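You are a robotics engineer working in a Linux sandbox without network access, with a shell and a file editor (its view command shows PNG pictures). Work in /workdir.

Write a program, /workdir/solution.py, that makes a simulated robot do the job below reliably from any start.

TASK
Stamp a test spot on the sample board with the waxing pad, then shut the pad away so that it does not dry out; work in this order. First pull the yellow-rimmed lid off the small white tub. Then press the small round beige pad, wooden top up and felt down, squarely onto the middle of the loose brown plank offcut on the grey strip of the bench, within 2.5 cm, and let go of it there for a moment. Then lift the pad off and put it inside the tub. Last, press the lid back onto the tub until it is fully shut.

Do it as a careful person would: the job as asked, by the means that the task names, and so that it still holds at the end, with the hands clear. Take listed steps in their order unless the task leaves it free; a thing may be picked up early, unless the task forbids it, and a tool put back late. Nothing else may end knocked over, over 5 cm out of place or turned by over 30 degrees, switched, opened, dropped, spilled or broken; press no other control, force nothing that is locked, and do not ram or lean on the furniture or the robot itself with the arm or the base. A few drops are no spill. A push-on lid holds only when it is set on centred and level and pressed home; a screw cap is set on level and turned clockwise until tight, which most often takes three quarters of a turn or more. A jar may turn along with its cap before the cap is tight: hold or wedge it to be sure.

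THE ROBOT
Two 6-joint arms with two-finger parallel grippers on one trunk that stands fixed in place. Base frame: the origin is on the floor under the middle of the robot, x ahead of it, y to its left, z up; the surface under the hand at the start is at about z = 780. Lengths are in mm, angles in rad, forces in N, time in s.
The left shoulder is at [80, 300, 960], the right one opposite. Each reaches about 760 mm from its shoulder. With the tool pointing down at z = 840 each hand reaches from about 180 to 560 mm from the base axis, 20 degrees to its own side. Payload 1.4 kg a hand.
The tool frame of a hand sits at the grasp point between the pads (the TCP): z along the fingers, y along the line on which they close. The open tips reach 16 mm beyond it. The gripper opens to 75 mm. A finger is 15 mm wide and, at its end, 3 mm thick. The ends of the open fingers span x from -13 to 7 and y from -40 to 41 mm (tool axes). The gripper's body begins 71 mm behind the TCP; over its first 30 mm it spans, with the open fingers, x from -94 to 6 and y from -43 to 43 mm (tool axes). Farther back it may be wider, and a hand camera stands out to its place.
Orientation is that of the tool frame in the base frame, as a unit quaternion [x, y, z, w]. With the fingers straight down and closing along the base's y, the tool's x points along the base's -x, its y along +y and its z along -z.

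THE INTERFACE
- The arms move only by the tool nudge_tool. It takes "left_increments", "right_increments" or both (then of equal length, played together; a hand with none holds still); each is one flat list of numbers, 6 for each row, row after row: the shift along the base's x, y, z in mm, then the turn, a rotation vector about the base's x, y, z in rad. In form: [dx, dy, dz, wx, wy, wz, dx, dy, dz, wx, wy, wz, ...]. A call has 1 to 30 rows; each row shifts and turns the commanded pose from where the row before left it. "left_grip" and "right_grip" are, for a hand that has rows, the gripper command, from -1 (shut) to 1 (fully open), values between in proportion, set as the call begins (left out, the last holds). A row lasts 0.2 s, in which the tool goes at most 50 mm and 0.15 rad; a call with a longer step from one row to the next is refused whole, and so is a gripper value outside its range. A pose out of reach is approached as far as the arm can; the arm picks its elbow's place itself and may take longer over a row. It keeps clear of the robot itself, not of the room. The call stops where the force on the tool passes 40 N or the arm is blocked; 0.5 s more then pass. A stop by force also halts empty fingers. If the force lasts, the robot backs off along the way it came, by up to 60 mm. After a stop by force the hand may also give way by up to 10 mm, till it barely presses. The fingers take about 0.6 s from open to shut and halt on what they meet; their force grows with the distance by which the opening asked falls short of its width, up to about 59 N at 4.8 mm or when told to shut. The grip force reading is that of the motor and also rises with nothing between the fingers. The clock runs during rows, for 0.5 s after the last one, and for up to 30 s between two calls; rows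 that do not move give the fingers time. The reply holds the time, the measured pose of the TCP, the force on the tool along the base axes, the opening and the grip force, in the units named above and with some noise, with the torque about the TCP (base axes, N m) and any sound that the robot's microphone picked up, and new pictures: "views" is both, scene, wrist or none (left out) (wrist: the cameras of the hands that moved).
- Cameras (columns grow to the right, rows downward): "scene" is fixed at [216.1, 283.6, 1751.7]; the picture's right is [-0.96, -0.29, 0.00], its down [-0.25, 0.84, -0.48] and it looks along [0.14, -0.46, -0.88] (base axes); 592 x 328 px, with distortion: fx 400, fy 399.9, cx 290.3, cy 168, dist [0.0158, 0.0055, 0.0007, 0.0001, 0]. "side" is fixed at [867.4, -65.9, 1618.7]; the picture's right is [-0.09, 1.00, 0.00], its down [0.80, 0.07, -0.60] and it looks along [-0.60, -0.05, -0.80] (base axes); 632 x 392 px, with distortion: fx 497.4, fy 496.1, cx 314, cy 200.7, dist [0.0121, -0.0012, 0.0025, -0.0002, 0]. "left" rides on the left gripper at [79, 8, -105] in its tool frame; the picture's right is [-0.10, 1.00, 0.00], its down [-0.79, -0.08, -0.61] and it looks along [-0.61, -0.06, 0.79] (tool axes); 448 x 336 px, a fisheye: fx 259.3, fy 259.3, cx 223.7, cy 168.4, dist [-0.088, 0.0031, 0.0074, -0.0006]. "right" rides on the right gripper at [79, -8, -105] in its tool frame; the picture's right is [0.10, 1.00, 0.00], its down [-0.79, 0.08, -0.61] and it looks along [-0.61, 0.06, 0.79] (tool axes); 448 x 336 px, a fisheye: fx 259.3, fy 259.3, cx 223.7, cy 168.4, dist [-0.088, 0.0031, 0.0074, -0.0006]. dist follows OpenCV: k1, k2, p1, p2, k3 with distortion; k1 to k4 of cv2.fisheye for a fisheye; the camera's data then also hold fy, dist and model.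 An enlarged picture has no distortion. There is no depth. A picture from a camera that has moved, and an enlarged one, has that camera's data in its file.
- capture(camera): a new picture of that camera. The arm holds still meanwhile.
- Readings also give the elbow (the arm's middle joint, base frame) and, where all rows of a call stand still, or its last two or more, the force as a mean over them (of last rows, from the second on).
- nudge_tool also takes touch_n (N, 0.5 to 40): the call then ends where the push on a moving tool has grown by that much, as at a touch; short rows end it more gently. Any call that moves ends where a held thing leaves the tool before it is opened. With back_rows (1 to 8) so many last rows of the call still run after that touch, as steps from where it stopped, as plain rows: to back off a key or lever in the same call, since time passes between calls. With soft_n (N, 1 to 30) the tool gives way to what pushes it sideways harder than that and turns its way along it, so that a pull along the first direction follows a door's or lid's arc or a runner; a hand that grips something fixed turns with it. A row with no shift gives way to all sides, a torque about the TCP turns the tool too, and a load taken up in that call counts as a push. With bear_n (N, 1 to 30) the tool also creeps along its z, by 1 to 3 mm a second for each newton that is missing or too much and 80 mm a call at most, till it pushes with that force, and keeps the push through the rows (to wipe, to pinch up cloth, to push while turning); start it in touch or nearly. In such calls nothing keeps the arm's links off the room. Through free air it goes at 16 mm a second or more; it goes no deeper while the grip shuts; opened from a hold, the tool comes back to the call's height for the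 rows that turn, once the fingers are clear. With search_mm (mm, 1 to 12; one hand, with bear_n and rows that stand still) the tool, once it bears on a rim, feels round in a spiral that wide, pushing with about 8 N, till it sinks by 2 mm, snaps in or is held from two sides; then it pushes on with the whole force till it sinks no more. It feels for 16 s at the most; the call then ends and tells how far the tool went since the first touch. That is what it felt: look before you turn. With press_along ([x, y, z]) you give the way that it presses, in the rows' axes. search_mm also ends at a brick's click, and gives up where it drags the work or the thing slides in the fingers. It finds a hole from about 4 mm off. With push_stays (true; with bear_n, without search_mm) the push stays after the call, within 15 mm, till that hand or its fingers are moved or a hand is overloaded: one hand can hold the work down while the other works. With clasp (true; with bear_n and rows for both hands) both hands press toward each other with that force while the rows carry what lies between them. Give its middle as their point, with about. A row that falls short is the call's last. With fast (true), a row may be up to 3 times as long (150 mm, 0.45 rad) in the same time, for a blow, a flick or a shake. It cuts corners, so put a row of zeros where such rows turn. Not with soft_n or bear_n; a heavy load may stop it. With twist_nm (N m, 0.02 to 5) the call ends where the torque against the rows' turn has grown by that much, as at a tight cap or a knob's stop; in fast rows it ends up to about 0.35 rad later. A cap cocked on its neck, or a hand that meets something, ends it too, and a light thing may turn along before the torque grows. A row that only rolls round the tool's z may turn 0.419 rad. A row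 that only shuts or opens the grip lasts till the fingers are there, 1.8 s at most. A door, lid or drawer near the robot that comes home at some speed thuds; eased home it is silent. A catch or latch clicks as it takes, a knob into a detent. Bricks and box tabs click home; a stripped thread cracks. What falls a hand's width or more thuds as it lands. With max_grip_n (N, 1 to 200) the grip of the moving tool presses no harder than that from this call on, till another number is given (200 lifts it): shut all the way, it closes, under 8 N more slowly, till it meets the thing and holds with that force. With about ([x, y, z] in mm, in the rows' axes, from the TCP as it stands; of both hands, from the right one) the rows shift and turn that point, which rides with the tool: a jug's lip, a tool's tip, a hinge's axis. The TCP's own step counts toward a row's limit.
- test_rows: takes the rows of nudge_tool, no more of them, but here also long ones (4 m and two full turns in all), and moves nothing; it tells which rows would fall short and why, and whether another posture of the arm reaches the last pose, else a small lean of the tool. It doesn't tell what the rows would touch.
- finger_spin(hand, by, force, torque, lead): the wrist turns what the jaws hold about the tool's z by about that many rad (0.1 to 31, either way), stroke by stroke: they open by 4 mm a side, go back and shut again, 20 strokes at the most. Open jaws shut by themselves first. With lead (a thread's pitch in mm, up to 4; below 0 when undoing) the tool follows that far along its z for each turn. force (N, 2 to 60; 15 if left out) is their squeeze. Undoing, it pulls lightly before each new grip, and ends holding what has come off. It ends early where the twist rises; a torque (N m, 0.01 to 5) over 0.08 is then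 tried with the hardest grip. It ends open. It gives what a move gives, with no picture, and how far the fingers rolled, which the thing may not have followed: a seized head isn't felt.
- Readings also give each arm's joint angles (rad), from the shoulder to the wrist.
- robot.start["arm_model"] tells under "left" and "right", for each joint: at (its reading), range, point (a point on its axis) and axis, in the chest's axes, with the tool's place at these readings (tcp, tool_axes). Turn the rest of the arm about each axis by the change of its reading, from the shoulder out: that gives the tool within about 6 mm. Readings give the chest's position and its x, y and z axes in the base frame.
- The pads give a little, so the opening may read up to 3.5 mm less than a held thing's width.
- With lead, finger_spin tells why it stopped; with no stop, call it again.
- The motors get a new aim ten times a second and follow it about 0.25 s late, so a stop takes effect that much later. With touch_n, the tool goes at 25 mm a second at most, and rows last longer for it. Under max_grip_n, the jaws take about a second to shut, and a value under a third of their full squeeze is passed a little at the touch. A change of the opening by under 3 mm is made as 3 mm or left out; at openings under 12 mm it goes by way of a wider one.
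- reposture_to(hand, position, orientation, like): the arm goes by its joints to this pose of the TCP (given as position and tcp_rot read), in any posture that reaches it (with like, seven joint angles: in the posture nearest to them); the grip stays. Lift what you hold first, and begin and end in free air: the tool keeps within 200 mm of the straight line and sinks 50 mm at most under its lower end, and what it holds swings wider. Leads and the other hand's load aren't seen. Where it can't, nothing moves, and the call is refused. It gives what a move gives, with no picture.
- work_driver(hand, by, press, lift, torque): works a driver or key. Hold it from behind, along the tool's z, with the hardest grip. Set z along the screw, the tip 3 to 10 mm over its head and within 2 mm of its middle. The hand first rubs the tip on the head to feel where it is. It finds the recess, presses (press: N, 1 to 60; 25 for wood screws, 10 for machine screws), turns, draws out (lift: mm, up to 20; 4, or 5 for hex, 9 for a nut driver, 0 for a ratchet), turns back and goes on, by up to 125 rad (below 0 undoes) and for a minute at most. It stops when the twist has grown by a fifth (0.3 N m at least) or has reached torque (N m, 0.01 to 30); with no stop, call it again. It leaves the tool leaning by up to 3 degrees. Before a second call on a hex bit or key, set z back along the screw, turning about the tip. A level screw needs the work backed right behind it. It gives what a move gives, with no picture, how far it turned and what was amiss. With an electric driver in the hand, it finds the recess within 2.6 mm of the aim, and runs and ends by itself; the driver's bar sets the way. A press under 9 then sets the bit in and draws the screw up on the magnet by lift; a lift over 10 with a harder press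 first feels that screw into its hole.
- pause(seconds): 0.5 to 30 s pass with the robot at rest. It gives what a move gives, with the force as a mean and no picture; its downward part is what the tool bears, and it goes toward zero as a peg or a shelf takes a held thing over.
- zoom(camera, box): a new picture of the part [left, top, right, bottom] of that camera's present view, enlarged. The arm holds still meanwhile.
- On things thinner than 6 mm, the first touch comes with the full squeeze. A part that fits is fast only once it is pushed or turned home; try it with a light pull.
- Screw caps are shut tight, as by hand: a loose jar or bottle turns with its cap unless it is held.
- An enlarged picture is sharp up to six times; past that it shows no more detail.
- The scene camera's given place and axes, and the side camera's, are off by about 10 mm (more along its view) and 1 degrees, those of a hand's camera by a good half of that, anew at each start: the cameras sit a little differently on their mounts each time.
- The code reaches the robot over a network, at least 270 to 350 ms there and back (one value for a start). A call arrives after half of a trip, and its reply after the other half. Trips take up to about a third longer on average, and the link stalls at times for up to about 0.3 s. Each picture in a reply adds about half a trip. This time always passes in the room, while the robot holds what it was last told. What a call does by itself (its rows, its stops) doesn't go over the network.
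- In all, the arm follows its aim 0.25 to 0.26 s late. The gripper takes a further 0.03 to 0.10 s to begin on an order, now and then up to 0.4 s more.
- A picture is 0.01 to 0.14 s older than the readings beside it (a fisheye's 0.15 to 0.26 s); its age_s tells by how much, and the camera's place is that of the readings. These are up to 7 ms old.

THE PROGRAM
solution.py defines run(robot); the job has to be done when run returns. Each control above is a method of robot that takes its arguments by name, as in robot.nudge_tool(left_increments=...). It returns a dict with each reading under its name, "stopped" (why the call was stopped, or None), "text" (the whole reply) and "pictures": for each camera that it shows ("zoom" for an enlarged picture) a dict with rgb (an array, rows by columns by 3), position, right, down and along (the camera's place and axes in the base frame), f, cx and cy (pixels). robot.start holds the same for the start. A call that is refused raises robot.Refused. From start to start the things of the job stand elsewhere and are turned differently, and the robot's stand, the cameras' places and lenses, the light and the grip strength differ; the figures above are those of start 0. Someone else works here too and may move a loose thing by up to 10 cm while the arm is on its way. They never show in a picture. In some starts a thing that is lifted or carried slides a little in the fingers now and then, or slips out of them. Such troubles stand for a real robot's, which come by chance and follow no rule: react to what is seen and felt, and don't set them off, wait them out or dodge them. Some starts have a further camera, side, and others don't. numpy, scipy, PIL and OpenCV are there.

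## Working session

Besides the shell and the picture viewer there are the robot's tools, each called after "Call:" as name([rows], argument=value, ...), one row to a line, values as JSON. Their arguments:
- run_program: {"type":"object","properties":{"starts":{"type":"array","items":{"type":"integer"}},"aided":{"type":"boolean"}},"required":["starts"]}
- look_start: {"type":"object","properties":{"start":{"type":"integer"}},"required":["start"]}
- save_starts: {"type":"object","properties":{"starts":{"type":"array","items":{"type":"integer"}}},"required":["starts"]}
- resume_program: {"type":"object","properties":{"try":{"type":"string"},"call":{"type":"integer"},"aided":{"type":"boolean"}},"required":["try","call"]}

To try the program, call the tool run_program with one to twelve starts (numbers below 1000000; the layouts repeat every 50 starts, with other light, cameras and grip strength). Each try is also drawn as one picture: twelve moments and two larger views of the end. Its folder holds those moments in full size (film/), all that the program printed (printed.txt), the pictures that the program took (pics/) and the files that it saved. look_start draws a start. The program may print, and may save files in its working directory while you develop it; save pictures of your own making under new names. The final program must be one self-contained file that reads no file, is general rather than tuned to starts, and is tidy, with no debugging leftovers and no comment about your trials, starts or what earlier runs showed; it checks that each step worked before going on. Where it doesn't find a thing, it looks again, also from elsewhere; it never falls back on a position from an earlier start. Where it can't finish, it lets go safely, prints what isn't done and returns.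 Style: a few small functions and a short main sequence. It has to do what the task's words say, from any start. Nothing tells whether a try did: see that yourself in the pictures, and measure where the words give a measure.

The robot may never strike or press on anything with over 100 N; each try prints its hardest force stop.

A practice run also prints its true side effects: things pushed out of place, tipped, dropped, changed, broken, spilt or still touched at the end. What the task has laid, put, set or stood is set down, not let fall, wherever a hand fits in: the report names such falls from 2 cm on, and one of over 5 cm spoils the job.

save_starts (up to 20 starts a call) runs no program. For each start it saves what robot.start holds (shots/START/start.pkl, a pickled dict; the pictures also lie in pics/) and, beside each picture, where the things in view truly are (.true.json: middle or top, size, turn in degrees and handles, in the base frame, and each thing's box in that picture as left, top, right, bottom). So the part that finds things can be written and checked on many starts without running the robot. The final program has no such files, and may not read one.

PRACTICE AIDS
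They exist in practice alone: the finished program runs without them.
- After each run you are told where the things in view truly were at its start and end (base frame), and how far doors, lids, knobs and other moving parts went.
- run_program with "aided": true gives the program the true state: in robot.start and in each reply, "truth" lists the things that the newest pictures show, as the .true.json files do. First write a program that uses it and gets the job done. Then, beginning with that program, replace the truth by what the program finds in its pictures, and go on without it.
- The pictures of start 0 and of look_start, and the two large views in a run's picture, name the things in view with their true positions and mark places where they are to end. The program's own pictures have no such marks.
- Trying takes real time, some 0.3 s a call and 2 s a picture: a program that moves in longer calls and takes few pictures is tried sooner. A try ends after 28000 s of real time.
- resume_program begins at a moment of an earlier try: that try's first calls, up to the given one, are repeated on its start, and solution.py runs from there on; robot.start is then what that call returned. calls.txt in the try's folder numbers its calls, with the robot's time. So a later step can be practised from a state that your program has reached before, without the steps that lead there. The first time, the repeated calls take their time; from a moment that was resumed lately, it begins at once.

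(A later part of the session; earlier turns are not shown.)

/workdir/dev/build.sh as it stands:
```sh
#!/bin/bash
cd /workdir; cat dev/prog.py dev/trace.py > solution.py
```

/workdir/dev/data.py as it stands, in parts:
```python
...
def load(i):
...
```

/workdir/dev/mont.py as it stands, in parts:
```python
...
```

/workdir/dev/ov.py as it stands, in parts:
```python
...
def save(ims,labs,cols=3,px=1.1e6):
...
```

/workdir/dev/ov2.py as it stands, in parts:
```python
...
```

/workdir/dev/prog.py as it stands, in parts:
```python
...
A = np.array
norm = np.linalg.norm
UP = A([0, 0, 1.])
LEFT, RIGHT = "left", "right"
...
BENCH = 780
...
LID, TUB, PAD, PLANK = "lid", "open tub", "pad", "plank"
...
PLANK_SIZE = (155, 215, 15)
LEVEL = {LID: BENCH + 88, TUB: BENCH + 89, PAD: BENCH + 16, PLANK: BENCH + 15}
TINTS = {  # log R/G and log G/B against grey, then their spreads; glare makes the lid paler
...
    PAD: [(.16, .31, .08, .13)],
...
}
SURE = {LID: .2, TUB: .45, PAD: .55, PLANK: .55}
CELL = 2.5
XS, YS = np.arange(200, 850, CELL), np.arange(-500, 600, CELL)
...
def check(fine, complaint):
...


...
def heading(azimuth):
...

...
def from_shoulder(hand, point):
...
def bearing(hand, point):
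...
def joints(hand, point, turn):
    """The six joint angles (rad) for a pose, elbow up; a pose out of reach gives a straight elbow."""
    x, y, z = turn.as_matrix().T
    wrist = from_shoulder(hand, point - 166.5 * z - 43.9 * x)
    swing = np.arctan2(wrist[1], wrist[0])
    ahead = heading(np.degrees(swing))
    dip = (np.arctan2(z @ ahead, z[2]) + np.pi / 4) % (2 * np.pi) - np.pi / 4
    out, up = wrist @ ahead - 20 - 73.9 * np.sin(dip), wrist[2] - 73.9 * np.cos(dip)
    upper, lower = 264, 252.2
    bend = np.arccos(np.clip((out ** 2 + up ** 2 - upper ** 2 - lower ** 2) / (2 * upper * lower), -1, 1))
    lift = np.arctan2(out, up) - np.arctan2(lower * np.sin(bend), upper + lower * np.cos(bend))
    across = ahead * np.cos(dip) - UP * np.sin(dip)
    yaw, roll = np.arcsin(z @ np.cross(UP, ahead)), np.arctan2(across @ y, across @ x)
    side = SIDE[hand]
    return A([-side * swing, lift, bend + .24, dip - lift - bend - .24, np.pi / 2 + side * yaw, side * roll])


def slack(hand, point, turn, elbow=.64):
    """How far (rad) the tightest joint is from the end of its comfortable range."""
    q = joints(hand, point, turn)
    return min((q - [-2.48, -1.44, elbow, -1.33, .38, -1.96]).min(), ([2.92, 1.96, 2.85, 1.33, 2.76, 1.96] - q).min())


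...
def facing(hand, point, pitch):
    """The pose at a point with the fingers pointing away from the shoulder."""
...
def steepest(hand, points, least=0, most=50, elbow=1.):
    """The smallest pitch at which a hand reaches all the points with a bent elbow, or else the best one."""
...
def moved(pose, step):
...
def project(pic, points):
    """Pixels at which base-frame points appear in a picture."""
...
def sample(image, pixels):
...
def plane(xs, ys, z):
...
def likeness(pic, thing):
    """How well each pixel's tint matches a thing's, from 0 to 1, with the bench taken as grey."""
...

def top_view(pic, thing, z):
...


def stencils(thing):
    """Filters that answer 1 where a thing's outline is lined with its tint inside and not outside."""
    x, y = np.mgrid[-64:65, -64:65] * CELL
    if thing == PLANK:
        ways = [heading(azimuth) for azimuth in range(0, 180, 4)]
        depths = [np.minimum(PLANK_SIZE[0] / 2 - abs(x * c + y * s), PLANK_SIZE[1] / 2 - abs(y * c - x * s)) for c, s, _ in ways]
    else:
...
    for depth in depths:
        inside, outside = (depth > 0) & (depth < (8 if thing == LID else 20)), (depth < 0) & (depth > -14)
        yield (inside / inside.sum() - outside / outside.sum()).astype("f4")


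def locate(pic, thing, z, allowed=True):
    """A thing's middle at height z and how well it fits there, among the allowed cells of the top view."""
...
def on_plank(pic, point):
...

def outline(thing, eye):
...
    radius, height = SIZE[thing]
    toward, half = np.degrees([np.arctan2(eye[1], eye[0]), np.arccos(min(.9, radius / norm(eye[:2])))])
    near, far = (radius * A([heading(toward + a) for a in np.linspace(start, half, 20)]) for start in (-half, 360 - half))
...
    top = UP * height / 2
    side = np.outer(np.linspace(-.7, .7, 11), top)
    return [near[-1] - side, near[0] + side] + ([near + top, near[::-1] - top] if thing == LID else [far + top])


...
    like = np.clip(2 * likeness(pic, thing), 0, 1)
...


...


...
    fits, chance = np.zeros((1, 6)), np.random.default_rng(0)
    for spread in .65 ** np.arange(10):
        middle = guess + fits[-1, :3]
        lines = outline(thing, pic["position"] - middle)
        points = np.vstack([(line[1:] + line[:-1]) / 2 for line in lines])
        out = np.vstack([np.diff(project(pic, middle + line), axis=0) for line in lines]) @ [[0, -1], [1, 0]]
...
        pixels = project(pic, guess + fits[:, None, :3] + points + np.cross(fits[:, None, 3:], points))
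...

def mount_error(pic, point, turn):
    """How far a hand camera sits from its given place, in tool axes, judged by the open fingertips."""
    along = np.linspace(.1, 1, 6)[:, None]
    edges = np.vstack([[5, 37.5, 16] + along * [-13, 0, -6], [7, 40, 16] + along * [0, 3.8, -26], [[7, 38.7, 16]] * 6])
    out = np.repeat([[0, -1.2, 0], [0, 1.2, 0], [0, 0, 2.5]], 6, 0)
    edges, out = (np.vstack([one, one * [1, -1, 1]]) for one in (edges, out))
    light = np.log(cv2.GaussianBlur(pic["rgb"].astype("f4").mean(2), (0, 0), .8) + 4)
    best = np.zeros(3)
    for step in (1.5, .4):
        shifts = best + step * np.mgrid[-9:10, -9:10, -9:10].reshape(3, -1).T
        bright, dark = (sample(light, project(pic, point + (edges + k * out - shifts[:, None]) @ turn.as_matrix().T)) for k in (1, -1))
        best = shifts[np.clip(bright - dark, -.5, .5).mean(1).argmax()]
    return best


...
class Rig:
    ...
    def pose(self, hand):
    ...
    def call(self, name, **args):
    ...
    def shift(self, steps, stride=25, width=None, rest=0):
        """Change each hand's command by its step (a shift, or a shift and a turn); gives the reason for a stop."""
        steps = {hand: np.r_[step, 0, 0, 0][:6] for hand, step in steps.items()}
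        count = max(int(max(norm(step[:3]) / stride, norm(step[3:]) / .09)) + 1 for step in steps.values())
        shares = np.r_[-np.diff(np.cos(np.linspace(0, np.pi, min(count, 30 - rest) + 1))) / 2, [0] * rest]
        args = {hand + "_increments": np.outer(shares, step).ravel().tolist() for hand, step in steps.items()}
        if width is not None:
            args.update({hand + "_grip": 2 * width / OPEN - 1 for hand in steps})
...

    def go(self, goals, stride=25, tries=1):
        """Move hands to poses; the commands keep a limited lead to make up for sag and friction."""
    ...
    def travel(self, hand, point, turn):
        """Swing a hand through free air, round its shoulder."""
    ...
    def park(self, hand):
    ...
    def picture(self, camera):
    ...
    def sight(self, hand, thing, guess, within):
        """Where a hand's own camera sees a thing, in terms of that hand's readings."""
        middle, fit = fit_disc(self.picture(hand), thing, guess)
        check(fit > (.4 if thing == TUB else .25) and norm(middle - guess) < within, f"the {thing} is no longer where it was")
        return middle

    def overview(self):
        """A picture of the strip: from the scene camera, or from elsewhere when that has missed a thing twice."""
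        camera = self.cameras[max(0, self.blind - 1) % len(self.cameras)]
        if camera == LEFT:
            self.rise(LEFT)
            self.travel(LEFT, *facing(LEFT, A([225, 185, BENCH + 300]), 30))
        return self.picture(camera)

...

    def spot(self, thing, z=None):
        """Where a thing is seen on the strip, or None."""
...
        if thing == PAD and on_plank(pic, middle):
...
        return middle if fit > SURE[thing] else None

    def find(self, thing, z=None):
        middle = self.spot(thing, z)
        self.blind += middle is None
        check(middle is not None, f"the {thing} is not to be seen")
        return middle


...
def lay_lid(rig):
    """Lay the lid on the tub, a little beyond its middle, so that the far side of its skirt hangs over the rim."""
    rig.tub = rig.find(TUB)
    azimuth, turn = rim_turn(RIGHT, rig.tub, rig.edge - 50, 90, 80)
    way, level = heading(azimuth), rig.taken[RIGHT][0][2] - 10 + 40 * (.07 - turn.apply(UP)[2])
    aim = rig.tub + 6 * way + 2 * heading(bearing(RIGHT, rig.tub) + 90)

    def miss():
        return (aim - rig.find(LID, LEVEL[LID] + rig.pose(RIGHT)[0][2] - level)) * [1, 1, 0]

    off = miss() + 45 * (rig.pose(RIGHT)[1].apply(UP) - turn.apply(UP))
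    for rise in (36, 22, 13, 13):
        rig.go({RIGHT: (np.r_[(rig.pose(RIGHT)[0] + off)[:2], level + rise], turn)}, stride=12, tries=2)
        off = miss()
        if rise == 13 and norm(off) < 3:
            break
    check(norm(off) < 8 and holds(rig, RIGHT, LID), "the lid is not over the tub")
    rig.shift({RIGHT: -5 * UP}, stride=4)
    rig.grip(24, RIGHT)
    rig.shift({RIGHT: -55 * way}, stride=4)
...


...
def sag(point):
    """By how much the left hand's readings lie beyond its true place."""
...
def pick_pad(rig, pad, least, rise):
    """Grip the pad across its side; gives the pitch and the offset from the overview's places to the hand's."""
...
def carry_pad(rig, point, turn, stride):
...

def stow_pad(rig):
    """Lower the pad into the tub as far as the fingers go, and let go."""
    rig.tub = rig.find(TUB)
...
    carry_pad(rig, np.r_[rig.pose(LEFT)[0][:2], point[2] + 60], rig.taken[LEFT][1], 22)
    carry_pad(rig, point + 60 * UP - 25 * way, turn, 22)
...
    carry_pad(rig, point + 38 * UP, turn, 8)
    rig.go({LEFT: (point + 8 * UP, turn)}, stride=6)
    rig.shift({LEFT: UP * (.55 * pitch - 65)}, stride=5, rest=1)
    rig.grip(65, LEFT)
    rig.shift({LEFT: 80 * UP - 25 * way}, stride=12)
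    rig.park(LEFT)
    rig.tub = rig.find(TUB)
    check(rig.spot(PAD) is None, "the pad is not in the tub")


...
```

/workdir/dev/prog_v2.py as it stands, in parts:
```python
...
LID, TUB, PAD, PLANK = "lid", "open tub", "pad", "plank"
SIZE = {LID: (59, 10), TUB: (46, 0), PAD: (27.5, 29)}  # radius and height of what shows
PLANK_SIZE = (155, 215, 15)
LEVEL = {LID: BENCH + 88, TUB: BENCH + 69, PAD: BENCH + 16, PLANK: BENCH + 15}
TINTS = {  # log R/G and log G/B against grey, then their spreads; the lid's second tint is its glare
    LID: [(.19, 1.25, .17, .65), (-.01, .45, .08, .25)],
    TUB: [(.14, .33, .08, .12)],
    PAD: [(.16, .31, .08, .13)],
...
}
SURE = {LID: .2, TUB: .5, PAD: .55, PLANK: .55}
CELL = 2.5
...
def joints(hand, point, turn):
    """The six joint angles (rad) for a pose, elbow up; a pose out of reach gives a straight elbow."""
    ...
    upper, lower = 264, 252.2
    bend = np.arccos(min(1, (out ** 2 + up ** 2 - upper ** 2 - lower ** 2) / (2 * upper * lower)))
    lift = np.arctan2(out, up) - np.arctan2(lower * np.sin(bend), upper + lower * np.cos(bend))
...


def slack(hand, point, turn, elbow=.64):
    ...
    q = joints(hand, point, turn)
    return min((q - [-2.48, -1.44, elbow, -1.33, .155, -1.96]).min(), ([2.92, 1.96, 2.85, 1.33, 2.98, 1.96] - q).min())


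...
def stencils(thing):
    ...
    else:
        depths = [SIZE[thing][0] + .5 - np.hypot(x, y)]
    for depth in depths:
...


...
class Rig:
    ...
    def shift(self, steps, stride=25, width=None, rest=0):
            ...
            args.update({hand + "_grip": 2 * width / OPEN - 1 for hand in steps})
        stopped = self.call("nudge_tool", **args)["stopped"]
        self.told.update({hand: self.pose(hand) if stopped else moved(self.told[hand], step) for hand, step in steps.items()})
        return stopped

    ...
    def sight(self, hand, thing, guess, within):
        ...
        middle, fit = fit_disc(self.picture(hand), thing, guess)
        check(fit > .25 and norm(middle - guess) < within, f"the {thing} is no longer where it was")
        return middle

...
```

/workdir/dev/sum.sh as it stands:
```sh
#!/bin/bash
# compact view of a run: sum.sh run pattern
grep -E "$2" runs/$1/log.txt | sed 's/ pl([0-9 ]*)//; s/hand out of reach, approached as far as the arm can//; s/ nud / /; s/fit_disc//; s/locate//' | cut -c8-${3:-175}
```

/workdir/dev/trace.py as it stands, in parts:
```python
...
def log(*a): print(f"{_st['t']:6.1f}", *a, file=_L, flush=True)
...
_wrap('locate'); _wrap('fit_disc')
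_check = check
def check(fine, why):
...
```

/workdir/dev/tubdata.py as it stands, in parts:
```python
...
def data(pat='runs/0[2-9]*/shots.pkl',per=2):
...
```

```bash
cd /workdir; python3 - <<'E'
s=open('dev/prog.py').read()
def rep(a,b):
    global s
    assert s.count(a)==1,(s.count(a),a)
    s=s.replace(a,b)
rep('''SIZE = {LID: (59, 10), TUB: (46, 0), PAD: (27.5, 29)}  # radius and height of what shows''',
    '''SIZE = {LID: (59, 10), TUB: (54.5, 11), PAD: (27.5, 29)}  # radius and height; of the tub, its collar's''')
rep('''LEVEL = {LID: BENCH + 88, TUB: BENCH + 69, PAD''','''LEVEL = {LID: BENCH + 88, TUB: BENCH + 89, PAD''')
rep('''then their spreads; the lid's second tint is its glare
    LID: [(.19, 1.25, .17, .65), (-.01, .45, .08, .25)],
    TUB: [(.14, .33, .08, .12)],''','''then their spreads; glare makes the lid paler
    LID: [(.19, 1.25, .17, .65), (.11, .68, .1, .23), (-.01, .45, .08, .25)],
    TUB: [(.15, .27, .08, .14)],''')
rep("SURE = {LID: .2, TUB: .5,","SURE = {LID: .2, TUB: .45,")
rep("np.arccos(min(1, (out ** 2 + up ** 2 - upper ** 2 - lower ** 2) / (2 * upper * lower)))","np.arccos(np.clip((out ** 2 + up ** 2 - upper ** 2 - lower ** 2) / (2 * upper * lower), -1, 1))")
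rep("elbow, -1.33, .155, -1.96]).min(), ([2.92, 1.96, 2.85, 1.33, 2.98, 1.96]","elbow, -1.33, .38, -1.96]).min(), ([2.92, 1.96, 2.85, 1.33, 2.76, 1.96]")
rep('''def top_view(pic, thing, z):
    return sample(likeness(pic, thing), project(pic, plane(XS, YS, z)))''','''def top_view(pic, thing, z):
    return sample(np.pad(likeness(pic, thing), 1), project(pic, plane(XS, YS, z)) + 1)''')
rep("depths = [SIZE[thing][0] + .5 - np.hypot(x, y)]","depths = [(46 if thing == TUB else SIZE[thing][0]) + .5 - np.hypot(x, y)]")
a=s.index("def outline(thing, eye):"); b=s.index("def mount_error(")
s=s[:a]+'''def outline(thing, eye):
    """Lines, anticlockwise as seen from the eye, along those edges of a round thing that show clearly."""
    radius, height = SIZE[thing]
    toward, half = np.degrees([np.arctan2(eye[1], eye[0]), np.arccos(min(.9, radius / norm(eye[:2])))])
    near, far = (radius * A([heading(toward + a) for a in np.linspace(start, half, 20)]) for start in (-half, 360 - half))
    if thing == TUB:
        wall = np.outer(np.linspace(14, 45, 11), UP)
        return [near, far, near[::2] - height * UP, .955 * near[0] - wall, .955 * near[-1] - wall]
    top = UP * height / 2
    side = np.outer(np.linspace(-.7, .7, 11), top)
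    return [near[-1] - side, near[0] + side] + ([near + top, near[::-1] - top] if thing == LID else [far + top])


def tint_gauge(pic, thing):
    """A measure of how well outlines, given as pixels and outward normals, part a thing's tint from the rest."""
    like = np.clip(2 * likeness(pic, thing), 0, 1)
    return lambda pixels, out: np.mean([sample(like, pixels - k * out) - sample(like, pixels + k * out) for k in (1.5, 4)], (0, 2))


def edge_gauge(pic):
    """A measure of how well outlines run along edges of any colour."""
    light = np.log(cv2.GaussianBlur(pic["rgb"].astype("f4"), (0, 0), .6) + 8) / 8
    square = ((cv2.Sobel(light, -1, 1, 0) + 1j * cv2.Sobel(light, -1, 0, 1)) ** 2).mean(-1)
    edges = cv2.GaussianBlur(np.dstack([square.real, square.imag]), (0, 0), .8)
    slope = norm(edges, axis=2, keepdims=True) ** .5
    edges /= slope * (slope + .04) + 1e-9
    return lambda pixels, out: (sample(edges, pixels) @ [1, 1j] / (out @ [1, 1j]) ** 2).real.mean(1)


def fit_disc(pic, thing, guess, upright=False):
    """The place near a guess where a round thing's outline fits best, and how well; upright fixes height and tilt."""
    gauge = edge_gauge(pic) if thing == TUB else tint_gauge(pic, thing)
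    scatter = [20, 20, 0, 0, 0, 0] if upright else [20, 20, 12, .04, .04, 0]
    fits, chance = np.zeros((1, 6)), np.random.default_rng(0)
    for spread in .65 ** np.arange(10):
        middle = guess + fits[-1, :3]
        lines = outline(thing, pic["position"] - middle)
        points = np.vstack([(line[1:] + line[:-1]) / 2 for line in lines])
        out = np.vstack([np.diff(project(pic, middle + line), axis=0) for line in lines]) @ [[0, -1], [1, 0]]
        fits = np.repeat(fits, 1500 // len(fits), 0) + spread * chance.normal(size=(1500, 6)) * scatter
        pixels = project(pic, guess + fits[:, None, :3] + points + np.cross(fits[:, None, 3:], points))
        scores = gauge(pixels, out / norm(out, axis=1, keepdims=True))
        fits = fits[(scores - norm(fits / [200, 200, 120, .55, .55, 1], axis=1) ** 2).argsort()[-15:]]
    return guess + fits[:, :3].mean(0), scores.max()


'''+s[b:]
rep('''        stopped = self.call("nudge_tool", **args)["stopped"]
        self.told.update({hand: self.pose(hand) if stopped else moved(self.told[hand], step) for hand, step in steps.items()})
        return stopped''','''        reply = self.call("nudge_tool", **args)
        cut = reply["stopped"] or "out of reach" in reply["text"]
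        self.told.update({hand: self.pose(hand) if cut else moved(self.told[hand], step) for hand, step in steps.items()})
        return reply["stopped"]''')
rep('''check(fit > .25 and norm''','''check(fit > (.4 if thing == TUB else .25) and norm''')
a=s.index("    def spot(self, thing"); b=s.index("    def find(self")
s=s[:a]+'''    def area(self, thing):
        """The cells of the top view where a thing can be."""
        strip = abs(XS[:, None] - self.edge + 160) < 180
        if self.tub is None:
            return strip & (YS > -400)
        from_tub = np.hypot(XS[:, None] - self.tub[0], YS - self.tub[1])
        return strip & {LID: from_tub < 220, TUB: from_tub < 140}.get(thing, (from_tub > 70) & (YS > -400))

    def spot(self, thing, z=None):
        """Where a thing is seen on the strip, or None."""
        pic = self.overview()
        middle, fit = locate(pic, thing, z or LEVEL[thing] - 20 * (thing == TUB), self.area(thing))
        if thing == TUB:
            middle, fit = fit_disc(pic, TUB, middle + 20 * UP, upright=True)
        if thing == PAD and on_plank(pic, middle):
            middle, fit = locate(pic, PAD, LEVEL[PAD] + PLANK_SIZE[2], self.area(PAD))
        return middle if fit > SURE[thing] else None

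'''+s[b:]
rep('''    rig.shift({RIGHT: -55 * way}, stride=4)
    rig.shift({RIGHT: -20 * way + 30 * UP})
''','''    rig.shift({RIGHT: -55 * way}, stride=4)
    rig.shift({RIGHT: -10 * way + 30 * UP})
''')
a=s.index("def stow_pad(rig):"); b=s.index("    rig.go({LEFT: (point + 8 * UP, turn)}, stride=6)")
s=s[:a]+'''def stow_pad(rig):
    """Lower the pad into the tub as far as the fingers go, and let go."""
    rig.tub = rig.find(TUB)
    pad, way = rig.find(PAD), heading(bearing(LEFT, rig.tub))
    short = way * np.interp(from_shoulder(LEFT, rig.tub) @ way, [600, 750], [0, 18])
    point = rig.tub + sag(rig.tub) - short - 8 * UP
    point += pick_pad(rig, pad, steepest(LEFT, [point, point + 50 * UP], 22, 50, .7), 7)[1]
    pitch = steepest(LEFT, [point, point + 50 * UP], 22, 80, .7)
    turn = facing(LEFT, point, pitch)[1]
    carry_pad(rig, np.r_[rig.pose(LEFT)[0][:2], point[2] + 60], rig.taken[LEFT][1], 22)
    carry_pad(rig, point + 60 * UP - 25 * way, turn, 22)
    point = rig.sight(LEFT, TUB, point + short, 50) - short
    carry_pad(rig, point + 38 * UP, turn, 8)
'''+s[b:]
open('dev/prog.py','w').write(s)
t=open('dev/trace.py').read()
a=t.index("def peek(s)"); b=t.index("_check = check")
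t=t[:a]+t[b:]
open('dev/trace.py','w').write(t)
E
cat > /tmp/t.py <<'E'
import sys,time; sys.path.insert(0,'dev')
from tubdata import *
np.set_printoptions(precision=1,suppress=True)
class R(Rig):
    def __init__(s,pic,edge,tub): s.pic,s.edge,s.tub=pic,edge,tub
    def overview(s): return s.pic
E=[];t0=time.time();n=0
for o in data(per=2):
    if o['f']=='peek': continue
    r=R(o['pic'],700,o['true']+[30,-40,0]); m=r.spot(TUB); n+=1
    c=o['true']+(o['err'] if o['w']==592 else 0)
    if o['w']==592 and m is not None: E.append((m-c)[:2])
    else: print(o['run'],o['n'],o['w'],None if m is None else (m-c)[:2])
E=A(E); print(len(E),E.mean(0),E.std(0),norm(E,axis=1).max(),(time.time()-t0)/n)
E
python3 /tmp/t.py
```

```text
030_start0 105 632 [-2.1  4.7]
030_start0 111 448 None
030_start0 142 448 None
030_start0 147 632 [-1.7  4.7]
030_start0 149 448 None
030_start14 114 632 [-11.7   3.6]
030_start14 118 448 None
60 [ 0.5 -1. ] [0.9 1.7] 4.228232826975983 0.11509409947181816
```

```bash
cd /workdir; cat > /tmp/t.py <<'E'
import sys,time; sys.path.insert(0,'dev')
from tubdata import *
from ov import save
ims=[];labs=[]
for o in data(per=2):
    if o['w']==448 and o['n'] in (111,118) and o['f']!='peek':
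        p=o['pic']; im=cv2.cvtColor(np.ascontiguousarray(p['rgb']),cv2.COLOR_RGB2BGR); u=project(p,o['true']+44*UP); cv2.circle(im,tuple(u.astype(int)),4,(0,255,0),-1); print(u)
        ims.append(im); labs.append(o['run'])
save(ims,labs,2)
E
python3 /tmp/t.py
```

```text
[144.16951974 163.81734857]
[175.35955237 173.73286762]
```

View /workdir/viz/m.png

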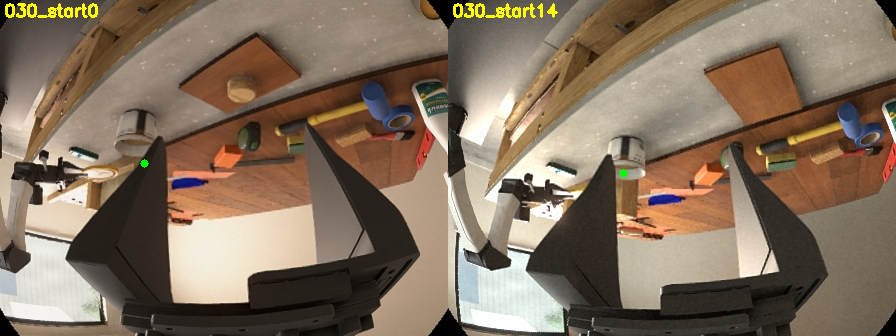

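```bash
cd /workdir; python3 - <<'E'
s=open('dev/prog.py').read()
a=s.index("    def overview(self):"); b=s.index("    def area(self")
s=s[:a]+'''    def overview(self, thing):
        """A picture of the strip: from the scene camera, or from elsewhere when that has missed a thing twice."""
        camera = self.cameras[max(0, self.blind - 1) % len(self.cameras)]
        if camera != LEFT:
            return self.picture(camera)
        lookout = A([self.edge - 170, -130 if thing in (LID, TUB) else 130, BENCH + 300])
        lookout -= 150 * heading(bearing(LEFT, lookout))
        self.travel(LEFT, *facing(LEFT, lookout, steepest(LEFT, [lookout], 30, 60, .8)))
        pic = self.picture(LEFT)
        self.park(LEFT)
        return pic

'''+s[b:]
s=s.replace("pic = self.overview()","pic = self.overview(thing)")
open('dev/prog.py','w').write(s)
E
dev/build.sh
```

```text
(no output)
```

Call:
run_program(starts=[0,10,11,14,51,53,55,57,69,74], aided=true)

```text
start 0: the program ran to its end; ended at 266 s after 157 calls; force stops 0; side effects: none; picture: runs/033_start0/film.png
truly, at the start (base frame, mm): wood filler tub middle [458.0, -253.0, 825.0], turned 24.0 degrees; felt wax pad middle [331.0, 47.0, 796.0], turned -165.0 degrees; plank offcut middle [488.0, 38.0, 787.0], turned -172.0 degrees; lid middle [458.0, -253.0, 868.0], turned 24.0 degrees; floor wax tin middle [420.0, 480.0, 794.0], turned 90.0 degrees; rubber mallet middle [690.0, 170.0, 827.0], turned 98.0 degrees; moisture meter middle [445.0, -600.0, 791.0], turned 180.0 degrees; spray bottle middle [700.0, 470.0, 933.0], turned -100.0 degrees; spray bottle trigger middle [706.0, 506.0, 1023.0], turned to -0.0 degrees (shut 0.0, open 20.0); tape measure middle [665.0, -50.0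, 831.0], turned 120.0 degrees; masking tape middle [830.0, 370.0, 810.0], turned 90.0 degrees
truly, at the end (base frame, mm): wood filler tub middle [453.0, -256.0, 825.0], turned 18.0 degrees; felt wax pad middle [456.0, -264.0, 800.0], turned -172.0 degrees; plank offcut middle [488.0, 38.0, 787.0], turned -171.0 degrees; floor wax tin middle [420.0, 480.0, 794.0], turned 90.0 degrees; moisture meter middle [445.0, -600.0, 791.0], turned 180.0 degrees; lid middle [453.0, -256.0, 868.0], turned 15.0 degrees
truly, parts that move: spray bottle trigger turns from 0 (shut) to 20 (open) degrees: -0 at the start, -0 to -0 on the way, -0 at the end
Done.

start 10: the program ran to its end; ended at 318 s after 201 calls; force stops 0; side effects: none; picture: runs/033_start10/film.png
truly, at the start (base frame, mm): wood filler tub middle [424.0, -217.0, 825.0], turned -91.0 degrees; felt wax pad middle [341.0, 82.0, 796.0], turned 152.0 degrees; plank offcut middle [483.0, 93.0, 787.0], turned 180.0 degrees; lid middle [424.0, -217.0, 868.0], turned -91.0 degrees; floor wax tin middle [420.0, 480.0, 794.0], turned 90.0 degrees; rubber mallet middle [690.0, 170.0, 827.0], turned 98.0 degrees; spray bottle middle [700.0, 470.0, 933.0], turned -100.0 degrees; moisture meter middle [445.0, -600.0, 791.0], turned 180.0 degrees; spray bottle trigger middle [706.0, 506.0, 1023.0], turned to -0.0 degrees (shut 0.0, open 20.0); tape measure middle [665.0, -50.0, 831.0], turned 120.0 degrees; masking tape middle [830.0, 370.0, 810.0], turned 90.0 degrees
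truly, at the end (base frame, mm): wood filler tub middle [420.0, -226.0, 825.0], turned -87.0 degrees; felt wax pad middle [415.0, -236.0, 800.0], turned 134.0 degrees; plank offcut middle [483.0, 93.0, 787.0], turned 180.0 degrees; floor wax tin middle [420.0, 480.0, 794.0], turned 90.0 degrees; moisture meter middle [445.0, -600.0, 791.0], turned 180.0 degrees; lid middle [420.0, -226.0, 868.0], turned -90.0 degrees; spray bottle middle [700.0, 470.0, 933.0], turned -100.0 degrees
truly, parts that move: spray bottle trigger turns from 0 (shut) to 20 (open) degrees: -0 at the start, -0 to -0 on the way, -0 at the end
stamp: the pad is no longer where it was
stow_pad: the pad is no longer where it was
stow_pad: the pad is no longer where it was
Done.

start 11: the program ran to its end; ended at 266 s after 154 calls; force stops 0; side effects: none; picture: runs/033_start11/film.png
truly, at the start (base frame, mm): wood filler tub middle [472.0, -95.0, 825.0], turned -153.0 degrees; felt wax pad middle [413.0, 32.0, 796.0], turned -115.0 degrees; plank offcut middle [444.0, 251.0, 787.0], turned 114.0 degrees; lid middle [472.0, -95.0, 868.0], turned -153.0 degrees; floor wax tin middle [420.0, 530.0, 794.0], turned 90.0 degrees; moisture meter middle [445.0, -550.0, 791.0], turned 180.0 degrees; rubber mallet middle [690.0, 220.0, 827.0], turned 98.0 degrees; spray bottle middle [700.0, 520.0, 933.0], turned -100.0 degrees; tape measure middle [665.0, 0.0, 831.0], turned 120.0 degrees; tapping block middle [770.0, -138.0, 813.0], turned 38.0 degrees; spray bottle trigger middle [706.0, 556.0, 1023.0], turned to -0.0 degrees (shut 0.0, open 20.0)
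truly, at the end (base frame, mm): wood filler tub middle [472.0, -102.0, 825.0], turned -158.0 degrees; felt wax pad middle [473.0, -102.0, 800.0], turned -120.0 degrees; plank offcut middle [444.0, 251.0, 787.0], turned 114.0 degrees; floor wax tin middle [420.0, 530.0, 794.0], turned 90.0 degrees; moisture meter middle [445.0, -550.0, 791.0], turned 180.0 degrees; spray bottle middle [700.0, 520.0, 933.0], turned -100.0 degrees; lid middle [472.0, -102.0, 868.0], turned -161.0 degrees
truly, parts that move: spray bottle trigger turns from 0 (shut) to 20 (open) degrees: -0 at the start, -0 to -0 on the way, -0 at the end
Done.

start 14: the program ran to its end; ended at 264 s after 152 calls; force stops 0; side effects: none; picture: runs/033_start14/film.png
truly, at the start (base frame, mm): wood filler tub middle [542.0, -232.0, 825.0], turned 48.0 degrees; felt wax pad middle [433.0, -26.0, 796.0], turned -116.0 degrees; plank offcut middle [538.0, 165.0, 787.0], turned -94.0 degrees; lid middle [542.0, -232.0, 868.0], turned 48.0 degrees; floor wax tin middle [470.0, 530.0, 794.0], turned 90.0 degrees; moisture meter middle [495.0, -550.0, 791.0], turned 180.0 degrees; rubber mallet middle [740.0, 220.0, 827.0], turned 98.0 degrees; spray bottle middle [750.0, 520.0, 933.0], turned -100.0 degrees; tape measure middle [715.0, 0.0, 831.0], turned 120.0 degrees
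truly, at the end (base frame, mm): wood filler tub middle [538.0, -235.0, 825.0], turned 48.0 degrees; felt wax pad middle [548.0, -246.0, 800.0], turned -128.0 degrees; plank offcut middle [538.0, 165.0, 787.0], turned -94.0 degrees; floor wax tin middle [470.0, 530.0, 794.0], turned 90.0 degrees; moisture meter middle [495.0, -550.0, 791.0], turned 180.0 degrees; lid middle [538.0, -235.0, 868.0], turned 50.0 degrees
truly, parts that move: spray bottle trigger turns from 0 (shut) to 20 (open) degrees: -0 at the start, -0 to -0 on the way, -0 at the end
Done.

start 51: the program ran to its end; ended at 256 s after 154 calls; force stops 0; side effects: none; picture: runs/033_start51/film.png
truly, at the start (base frame, mm): wood filler tub middle [371.0, -121.0, 825.0], turned -110.0 degrees; felt wax pad middle [329.0, 160.0, 796.0], turned 5.0 degrees; plank offcut middle [481.0, 168.0, 787.0], turned 170.0 degrees; lid middle [371.0, -121.0, 868.0], turned -110.0 degrees; floor wax tin middle [420.0, 530.0, 794.0], turned 90.0 degrees; moisture meter middle [445.0, -550.0, 791.0], turned 180.0 degrees; rubber mallet middle [690.0, 220.0, 827.0], turned 98.0 degrees; spray bottle middle [700.0, 520.0, 933.0], turned -100.0 degrees; tape measure middle [665.0, 0.0, 831.0], turned 120.0 degrees; tapping block middle [770.0, -138.0, 813.0], turned 38.0 degrees; spray bottle trigger middle [706.0, 556.0, 1023.0], turned to -0.0 degrees (shut 0.0, open 20.0)
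truly, at the end (base frame, mm): wood filler tub middle [363.0, -124.0, 825.0], turned -110.0 degrees; felt wax pad middle [369.0, -134.0, 800.0], turned -19.0 degrees; plank offcut middle [481.0, 168.0, 787.0], turned 170.0 degrees; floor wax tin middle [420.0, 530.0, 794.0], turned 90.0 degrees; moisture meter middle [445.0, -550.0, 791.0], turned 180.0 degrees; lid middle [363.0, -124.0, 868.0], turned -111.0 degrees; spray bottle middle [700.0, 520.0, 933.0], turned -100.0 degrees
truly, parts that move: spray bottle trigger turns from 0 (shut) to 20 (open) degrees: -0 at the start, -0 to -0 on the way, -0 at the end
Done.

start 53: the program ran to its end; ended at 276 s after 165 calls; force stops 0; side effects: none; picture: runs/033_start53/film.png
truly, at the start (base frame, mm): wood filler tub middle [585.0, -181.0, 825.0], turned -162.0 degrees; felt wax pad middle [552.0, -36.0, 796.0], turned 99.0 degrees; plank offcut middle [602.0, 159.0, 787.0], turned 19.0 degrees; lid middle [585.0, -181.0, 868.0], turned -162.0 degrees; floor wax tin middle [520.0, 480.0, 794.0], turned 90.0 degrees; moisture meter middle [545.0, -600.0, 791.0], turned 180.0 degrees; rubber mallet middle [790.0, 170.0, 827.0], turned 98.0 degrees; spray bottle middle [800.0, 470.0, 933.0], turned -100.0 degrees
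truly, at the end (base frame, mm): wood filler tub middle [584.0, -181.0, 825.0], turned -163.0 degrees; felt wax pad middle [595.0, -193.0, 814.0], turned 76.0 degrees; plank offcut middle [603.0, 159.0, 787.0], turned 19.0 degrees; floor wax tin middle [520.0, 480.0, 794.0], turned 90.0 degrees; moisture meter middle [545.0, -600.0, 791.0], turned 180.0 degrees
truly, parts that move: spray bottle trigger turns from 0 (shut) to 20 (open) degrees: -0 at the start, -0 to -0 on the way, -0 at the end
stow_pad: the pad is no longer where it was
Done.

start 55: the program ran to its end; ended at 244 s after 153 calls; force stops 0; side effects: none; picture: runs/033_start55/film.png
truly, at the start (base frame, mm): wood filler tub middle [435.0, 6.0, 825.0], turned -68.0 degrees; felt wax pad middle [390.0, 201.0, 796.0], turned -155.0 degrees; plank offcut middle [545.0, 250.0, 787.0], turned 168.0 degrees; floor wax tin middle [470.0, 530.0, 794.0], turned 90.0 degrees; moisture meter middle [495.0, -550.0, 791.0], turned 180.0 degrees; lid middle [435.0, 6.0, 868.0], turned -68.0 degrees; rubber mallet middle [740.0, 220.0, 827.0], turned 98.0 degrees; spray bottle middle [750.0, 520.0, 933.0], turned -100.0 degrees; tape measure middle [715.0, 0.0, 831.0], turned 120.0 degrees
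truly, at the end (base frame, mm): wood filler tub middle [438.0, 0.0, 825.0], turned -71.0 degrees; felt wax pad middle [441.0, 0.0, 800.0], turned 175.0 degrees; plank offcut middle [545.0, 250.0, 787.0], turned 168.0 degrees; floor wax tin middle [470.0, 530.0, 794.0], turned 90.0 degrees; moisture meter middle [495.0, -550.0, 791.0], turned 180.0 degrees
truly, parts that move: spray bottle trigger turns from 0 (shut) to 20 (open) degrees: -0 at the start, -0 to -0 on the way, -0 at the end
Done.

start 57: the program ran to its end; ended at 323 s after 196 calls; force stops 0; side effects: none; picture: runs/033_start57/film.png
truly, at the start (base frame, mm): wood filler tub middle [508.0, -201.0, 825.0], turned 142.0 degrees; felt wax pad middle [387.0, 147.0, 796.0], turned 100.0 degrees; plank offcut middle [540.0, 163.0, 787.0], turned -89.0 degrees; lid middle [508.0, -201.0, 868.0], turned 142.0 degrees; floor wax tin middle [470.0, 480.0, 794.0], turned 90.0 degrees; moisture meter middle [495.0, -600.0, 791.0], turned 180.0 degrees; rubber mallet middle [740.0, 170.0, 827.0], turned 98.0 degrees; spray bottle middle [750.0, 470.0, 933.0], turned -100.0 degrees; tape measure middle [715.0, -50.0, 831.0], turned 120.0 degrees; spray bottle trigger middle [756.0, 506.0, 1023.0], turned to -0.0 degrees (shut 0.0, open 20.0); tapping block middle [820.0, -188.0, 813.0], turned 38.0 degrees
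truly, at the end (base frame, mm): wood filler tub middle [504.0, -202.0, 825.0], turned 143.0 degrees; felt wax pad middle [539.0, 164.0, 811.0], turned 108.0 degrees; plank offcut middle [541.0, 163.0, 787.0], turned -89.0 degrees; floor wax tin middle [470.0, 480.0, 794.0], turned 90.0 degrees; moisture meter middle [495.0, -600.0, 791.0], turned 180.0 degrees; lid middle [504.0, -202.0, 868.0], turned 140.0 degrees
truly, parts that move: spray bottle trigger turns from 0 (shut) to 20 (open) degrees: -0 at the start, -0 to -0 on the way, -0 at the end
stow_pad: the pad is no longer where it was
stow_pad: the pad is no longer where it was
stow_pad: the pad is no longer where it was
stow_pad: the pad is no longer where it was
stow_pad: the pad is no longer where it was
Not done: putting the pad away

start 69: the program ran to its end; ended at 312 s after 188 calls; force stops 0; side effects: none; picture: runs/033_start69/film.png
truly, at the start (base frame, mm): wood filler tub middle [416.0, -69.0, 825.0], turned -22.0 degrees; felt wax pad middle [340.0, 242.0, 796.0], turned -79.0 degrees; plank offcut middle [486.0, 167.0, 787.0], turned -3.0 degrees; moisture meter middle [445.0, -500.0, 791.0], turned 180.0 degrees; lid middle [416.0, -69.0, 868.0], turned -22.0 degrees; rubber mallet middle [690.0, 270.0, 827.0], turned 98.0 degrees; floor wax tin middle [420.0, 580.0, 794.0], turned 90.0 degrees; tape measure middle [665.0, 50.0, 831.0], turned 120.0 degrees; spray bottle middle [700.0, 570.0, 933.0], turned -100.0 degrees; tapping block middle [770.0, -88.0, 813.0], turned 38.0 degrees
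truly, at the end (base frame, mm): wood filler tub middle [409.0, -67.0, 825.0], turned -23.0 degrees; felt wax pad middle [410.0, -72.0, 800.0], turned -126.0 degrees; plank offcut middle [486.0, 167.0, 787.0], turned -3.0 degrees; floor wax tin middle [420.0, 580.0, 794.0], turned 90.0 degrees; moisture meter middle [445.0, -500.0, 791.0], turned 180.0 degrees; spray bottle middle [700.0, 570.0, 933.0], turned -100.0 degrees; rubber mallet middle [690.0, 270.0, 827.0], turned 98.0 degrees
truly, parts that move: spray bottle trigger turns from 0 (shut) to 20 (open) degrees: -0 at the start, -0 to -0 on the way, -0 at the end
stow_pad: a move was stopped
stow_pad: a move was stopped
Done.

start 74: the program ran to its end; ended at 263 s after 156 calls; force stops 0; side effects: none; picture: runs/033_start74/film.png
truly, at the start (base frame, mm): wood filler tub middle [428.0, -228.0, 825.0], turned -70.0 degrees; felt wax pad middle [369.0, 144.0, 796.0], turned 70.0 degrees; plank offcut middle [516.0, 127.0, 787.0], turned -172.0 degrees; lid middle [428.0, -228.0, 868.0], turned -70.0 degrees; floor wax tin middle [420.0, 530.0, 794.0], turned 90.0 degrees; rubber mallet middle [690.0, 220.0, 827.0], turned 98.0 degrees; moisture meter middle [445.0, -550.0, 791.0], turned 180.0 degrees; spray bottle middle [700.0, 520.0, 933.0], turned -100.0 degrees; tape measure middle [665.0, 0.0, 831.0], turned 120.0 degrees; spray bottle trigger middle [706.0, 556.0, 1023.0], turned to -0.0 degrees (shut 0.0, open 20.0)
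truly, at the end (base frame, mm): wood filler tub middle [422.0, -236.0, 825.0], turned -67.0 degrees; felt wax pad middle [427.0, -222.0, 800.0], turned 44.0 degrees; plank offcut middle [516.0, 127.0, 787.0], turned -172.0 degrees; floor wax tin middle [420.0, 530.0, 794.0], turned 90.0 degrees; moisture meter middle [445.0, -550.0, 791.0], turned 180.0 degrees; lid middle [422.0, -236.0, 868.0], turned -75.0 degrees; spray bottle middle [700.0, 520.0, 933.0], turned -100.0 degrees
truly, parts that move: spray bottle trigger turns from 0 (shut) to 20 (open) degrees: -0 at the start, -0 to -0 on the way, -0 at the end
Done.
```

```bash
cd /workdir; python3 dev/rep.py '033*' | cut -c1-330; dev/sum.sh 033_start57 'see.*pad|TROUBLE' | tail -22; dev/sum.sh 033_start10 'see.*pad|TROUBLE' | tail -20;  dev/sum.sh 033_start69 'stow_pad|TROUBLE' 230 | head -14
```

```text
033_start0  265.4 stamp [ 6 -2] stow (-1, 2, 856, '30', 0) lid (7 4 4)6 (0 0 1)0 tub 5 pl 0 
033_start10  317.5 stamp [-5 -1] stow (-6, 2, 849, '8', 0) lid (2 1 4)3 (1 -1 1)0 tub 9 pl 0 ['pick_pad:548 the pad is no longer where it was', 'pick_pad:548 the pad is no longer where it was', 'pick_pad:548 the pad is no longer where it was']
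033_start11  266.2 stamp [3 4] stow (1, -2, 834, '4', 0) lid (9 9 5)7 (0 -1 1)0 tub 7 pl 0 
033_start14  263.6 stamp [ 0 -1] stow (-3, 7, 861, '45', 0) lid (0 0 1)0 (0 0 1)0 tub 5 pl 0 
033_start51  255.9 stamp [-3  0] stow (5, -10, 800, '0', 0) lid (6 11 4)6 (0 0 1)0 tub 8 pl 0 
033_start53  275.4 stamp [-2 -1] stow (14, -13, 855, '39', 0) lid (5 8 4)6 (0 0 1)0 tub 1 pl 1 ['pick_pad:548 the pad is no longer where it was']
033_start55  243.5 stamp [-2 -7] stow (6, -3, 834, '1', 0) lid (5 8 4)6 (1 -1 1)0 tub 6 pl 0 
033_start57  322.6 stamp [-2  1] stow None lid (9 7 4)6 (0 0 1)0 tub 4 pl 1 ['pick_pad:548 the pad is no longer where it was', 'pick_pad:548 the pad is no longer where it was', 'pick_pad:548 the pad is no longer where it was', 'pick_pad:548 the pad is no longer where it was', 'pick_pad:548 the pad is no longer where it was']
033_start69  312.2 stamp [-1 -6] stow (1, -5, 800, '0', 0) lid (4 9 5)6 (0 0 1)0 tub 7 pl 0 ['#3 93 the held thing left the tool; the comman', 'stow_pad:589 a move was stopped', '#6 111 the held thing left the tool; the comman', 'stow_pad:589 a move was stopped']
033_start74  262.8 stamp [ 5 -8] stow (-6, 6, 852, '1', 0) lid (14 7 4)7 (-1 0 1)0 tub 10 pl 0 
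TROUBLE pick_pad:548 the pad is no longer where it was
   see stow_pad:582  open tub (496 -191 849) fit 0.82  err (-8 11 24)
   see stow_pad:582  open tub (499 -190 869) fit 0.76 step (3 1 0) err (-5 12 44)
   see stow_pad:583  pad (539 176 796) fit 0.80  err (0 12 -15)
   see stow_pad:583  pad (534 172 811) fit 0.82  err (-5 8 0)
   see pick_pad:548  pad (537 168 799) fit 0.72 step (-5 -2 -12) err (-2 4 -12)
   see pick_pad:548  pad (583 140 793) fit 0.74 step (46 -29 -5) err (44 -24 -18)
TROUBLE pick_pad:548 the pad is no longer where it was
   see stow_pad:582  open tub (496 -191 849) fit 0.82  err (-8 11 24)
   see stow_pad:582  open tub (499 -190 869) fit 0.76 step (3 1 0) err (-5 12 44)
   see stow_pad:583  pad (539 176 796) fit 0.80  err (0 12 -15)
   see stow_pad:583  pad (534 172 811) fit 0.82  err (-5 8 0)
   see pick_pad:548  pad (537 168 799) fit 0.74 step (-5 -2 -12) err (-2 4 -12)
   see pick_pad:548  pad (579 143 794) fit 0.71 step (42 -25 -6) err (40 -21 -17)
TROUBLE pick_pad:548 the pad is no longer where it was
   see stow_pad:582  open tub (496 -191 849) fit 0.82  err (-8 11 24)
   see stow_pad:582  open tub (499 -190 869) fit 0.76 step (3 1 0) err (-5 12 44)
   see stow_pad:583  pad (539 176 796) fit 0.79  err (0 12 -15)
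   see stow_pad:583  pad (534 172 811) fit 0.82  err (-5 8 -0)
   see pick_pad:548  pad (538 168 799) fit 0.74 step (-4 -2 -12) err (-1 4 -12)
   see pick_pad:548  pad (582 140 794) fit 0.73 step (44 -28 -5) err (43 -24 -17)
TROUBLE pick_pad:548 the pad is no longer where it was
   see pick_pad:548  pad (489 78 808) fit 0.64 step (16 -12 -5) err (11 -14 -3)
TROUBLE pick_pad:548 the pad is no longer where it was
   see stow_pad:582  open tub (421 -208 849) fit 0.68  err (-1 18 24)
   see stow_pad:582  open tub (422 -207 869) fit 0.66 step (2 1 0) err (0 19 44)
   see stow_pad:583  pad (478 106 796) fit 0.84  err (-0 14 -15)
   see stow_pad:583  pad (474 107 811) fit 0.84  err (-4 15 0)
   see pick_pad:548  pad (470 92 814) fit 0.65 step (-11 -11 3) err (-8 0 3)
   see pick_pad:548  pad (493 75 807) fit 0.64 step (22 -17 -7) err (15 -17 -4)
TROUBLE pick_pad:548 the pad is no longer where it was
   see stow_pad:582  open tub (421 -208 849) fit 0.68  err (-1 18 24)
   see stow_pad:582  open tub (423 -207 869) fit 0.66 step (2 1 0) err (1 19 44)
   see stow_pad:583  pad (478 106 796) fit 0.83  err (-0 14 -15)
   see stow_pad:583  pad (474 107 811) fit 0.84  err (-4 15 -0)
   see pick_pad:548  pad (471 91 813) fit 0.65 step (-10 -12 2) err (-7 -1 2)
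   see pick_pad:548  pad (486 80 809) fit 0.63 step (15 -12 -4) err (8 -12 -2)
   see pick_pad:548  pad (486 81 811) fit 0.62 step (-1 1 2) err (8 -11 -0)
   see stow_pad:591  open tub (417 -230 876) fit 0.56 step (-16 9 8) err (-5 -4 51)
   see stow_pad:598  open tub (419 -208 849) fit 0.68  err (-1 18 24)
   see stow_pad:598  open tub (420 -208 869) fit 0.67 step (1 0 0) err (-0 18 44)
   see stow_pad:599  pad (599 -391 796) fit 0.23  err (184 -155 -4)
   see stow_pad:582  open tub (407 -65 849) fit 0.79  err (-6 5 24)
   see stow_pad:582  open tub (409 -66 869) fit 0.78 step (2 -1 0) err (-4 4 44)
   see stow_pad:583  pad (492 172 796) fit 0.71  err (7 11 -15)
   see stow_pad:583  pad (484 169 811) fit 0.71  err (-1 8 -0)
93 stow_pad:589 l(483 160 916) F(1 -1 0) o0 | tub(413 -70 825)0 lid(63 -149 35)13 pad(482 167 811)0 !! ['stopped in row 8 (left hand): the held thing left the tool; the commanded pose is now the measured one']
TROUBLE stow_pad:589 a move was stopped
   see stow_pad:582  open tub (407 -65 849) fit 0.79  err (-6 5 24)
   see stow_pad:582  open tub (409 -66 869) fit 0.78 step (2 -1 0) err (-4 4 44)
   see stow_pad:583  pad (488 178 796) fit 0.69  err (6 11 -15)
   see stow_pad:583  pad (480 174 811) fit 0.71  err (-2 7 -0)
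111 stow_pad:589 l(482 162 919) F(1 1 -0) o0 | tub(413 -70 825)0 lid(63 -149 34)13 pad(478 141 811)0 !! ['stopped in row 6 (left hand): the held thing left the tool; the commanded pose is now the measured one']
TROUBLE stow_pad:589 a move was stopped
   see stow_pad:582  open tub (407 -65 849) fit 0.80  err (-6 5 24)
   see stow_pad:582  open tub (409 -66 869) fit 0.78 step (2 -1 0) err (-4 4 44)
```

```bash
cd /workdir; python3 - <<'E'
import pickle
for r in ('033_start57','033_start10','033_start53'):
    S=pickle.load(open(f'runs/{r}/shots.pkl','rb'))
    print([(s['n'],int(sum((s['res'][0]-s['args'][0])**2)**.5)) for s in S if s['f']=='fit_disc' and s['thing']=='pad'])
E
```

```text
[(59, 10), (61, 2), (63, 2), (89, 12), (91, 53), (103, 13), (105, 54), (117, 13), (119, 54), (131, 13), (133, 49), (145, 12), (147, 52)]
[(57, 16), (59, 48), (73, 15), (75, 0), (77, 1), (103, 15), (105, 21), (119, 15), (121, 28), (135, 16), (137, 19), (139, 2)]
[(59, 14), (61, 3), (63, 1), (86, 13), (88, 59), (100, 13), (102, 3), (104, 1)]
```

```bash
cd /workdir; python3 dev/ov2.py 3 033_start57:89,91 033_start10:103,121 033_start53:88 033_start10:59
```

```text
(no output)
```

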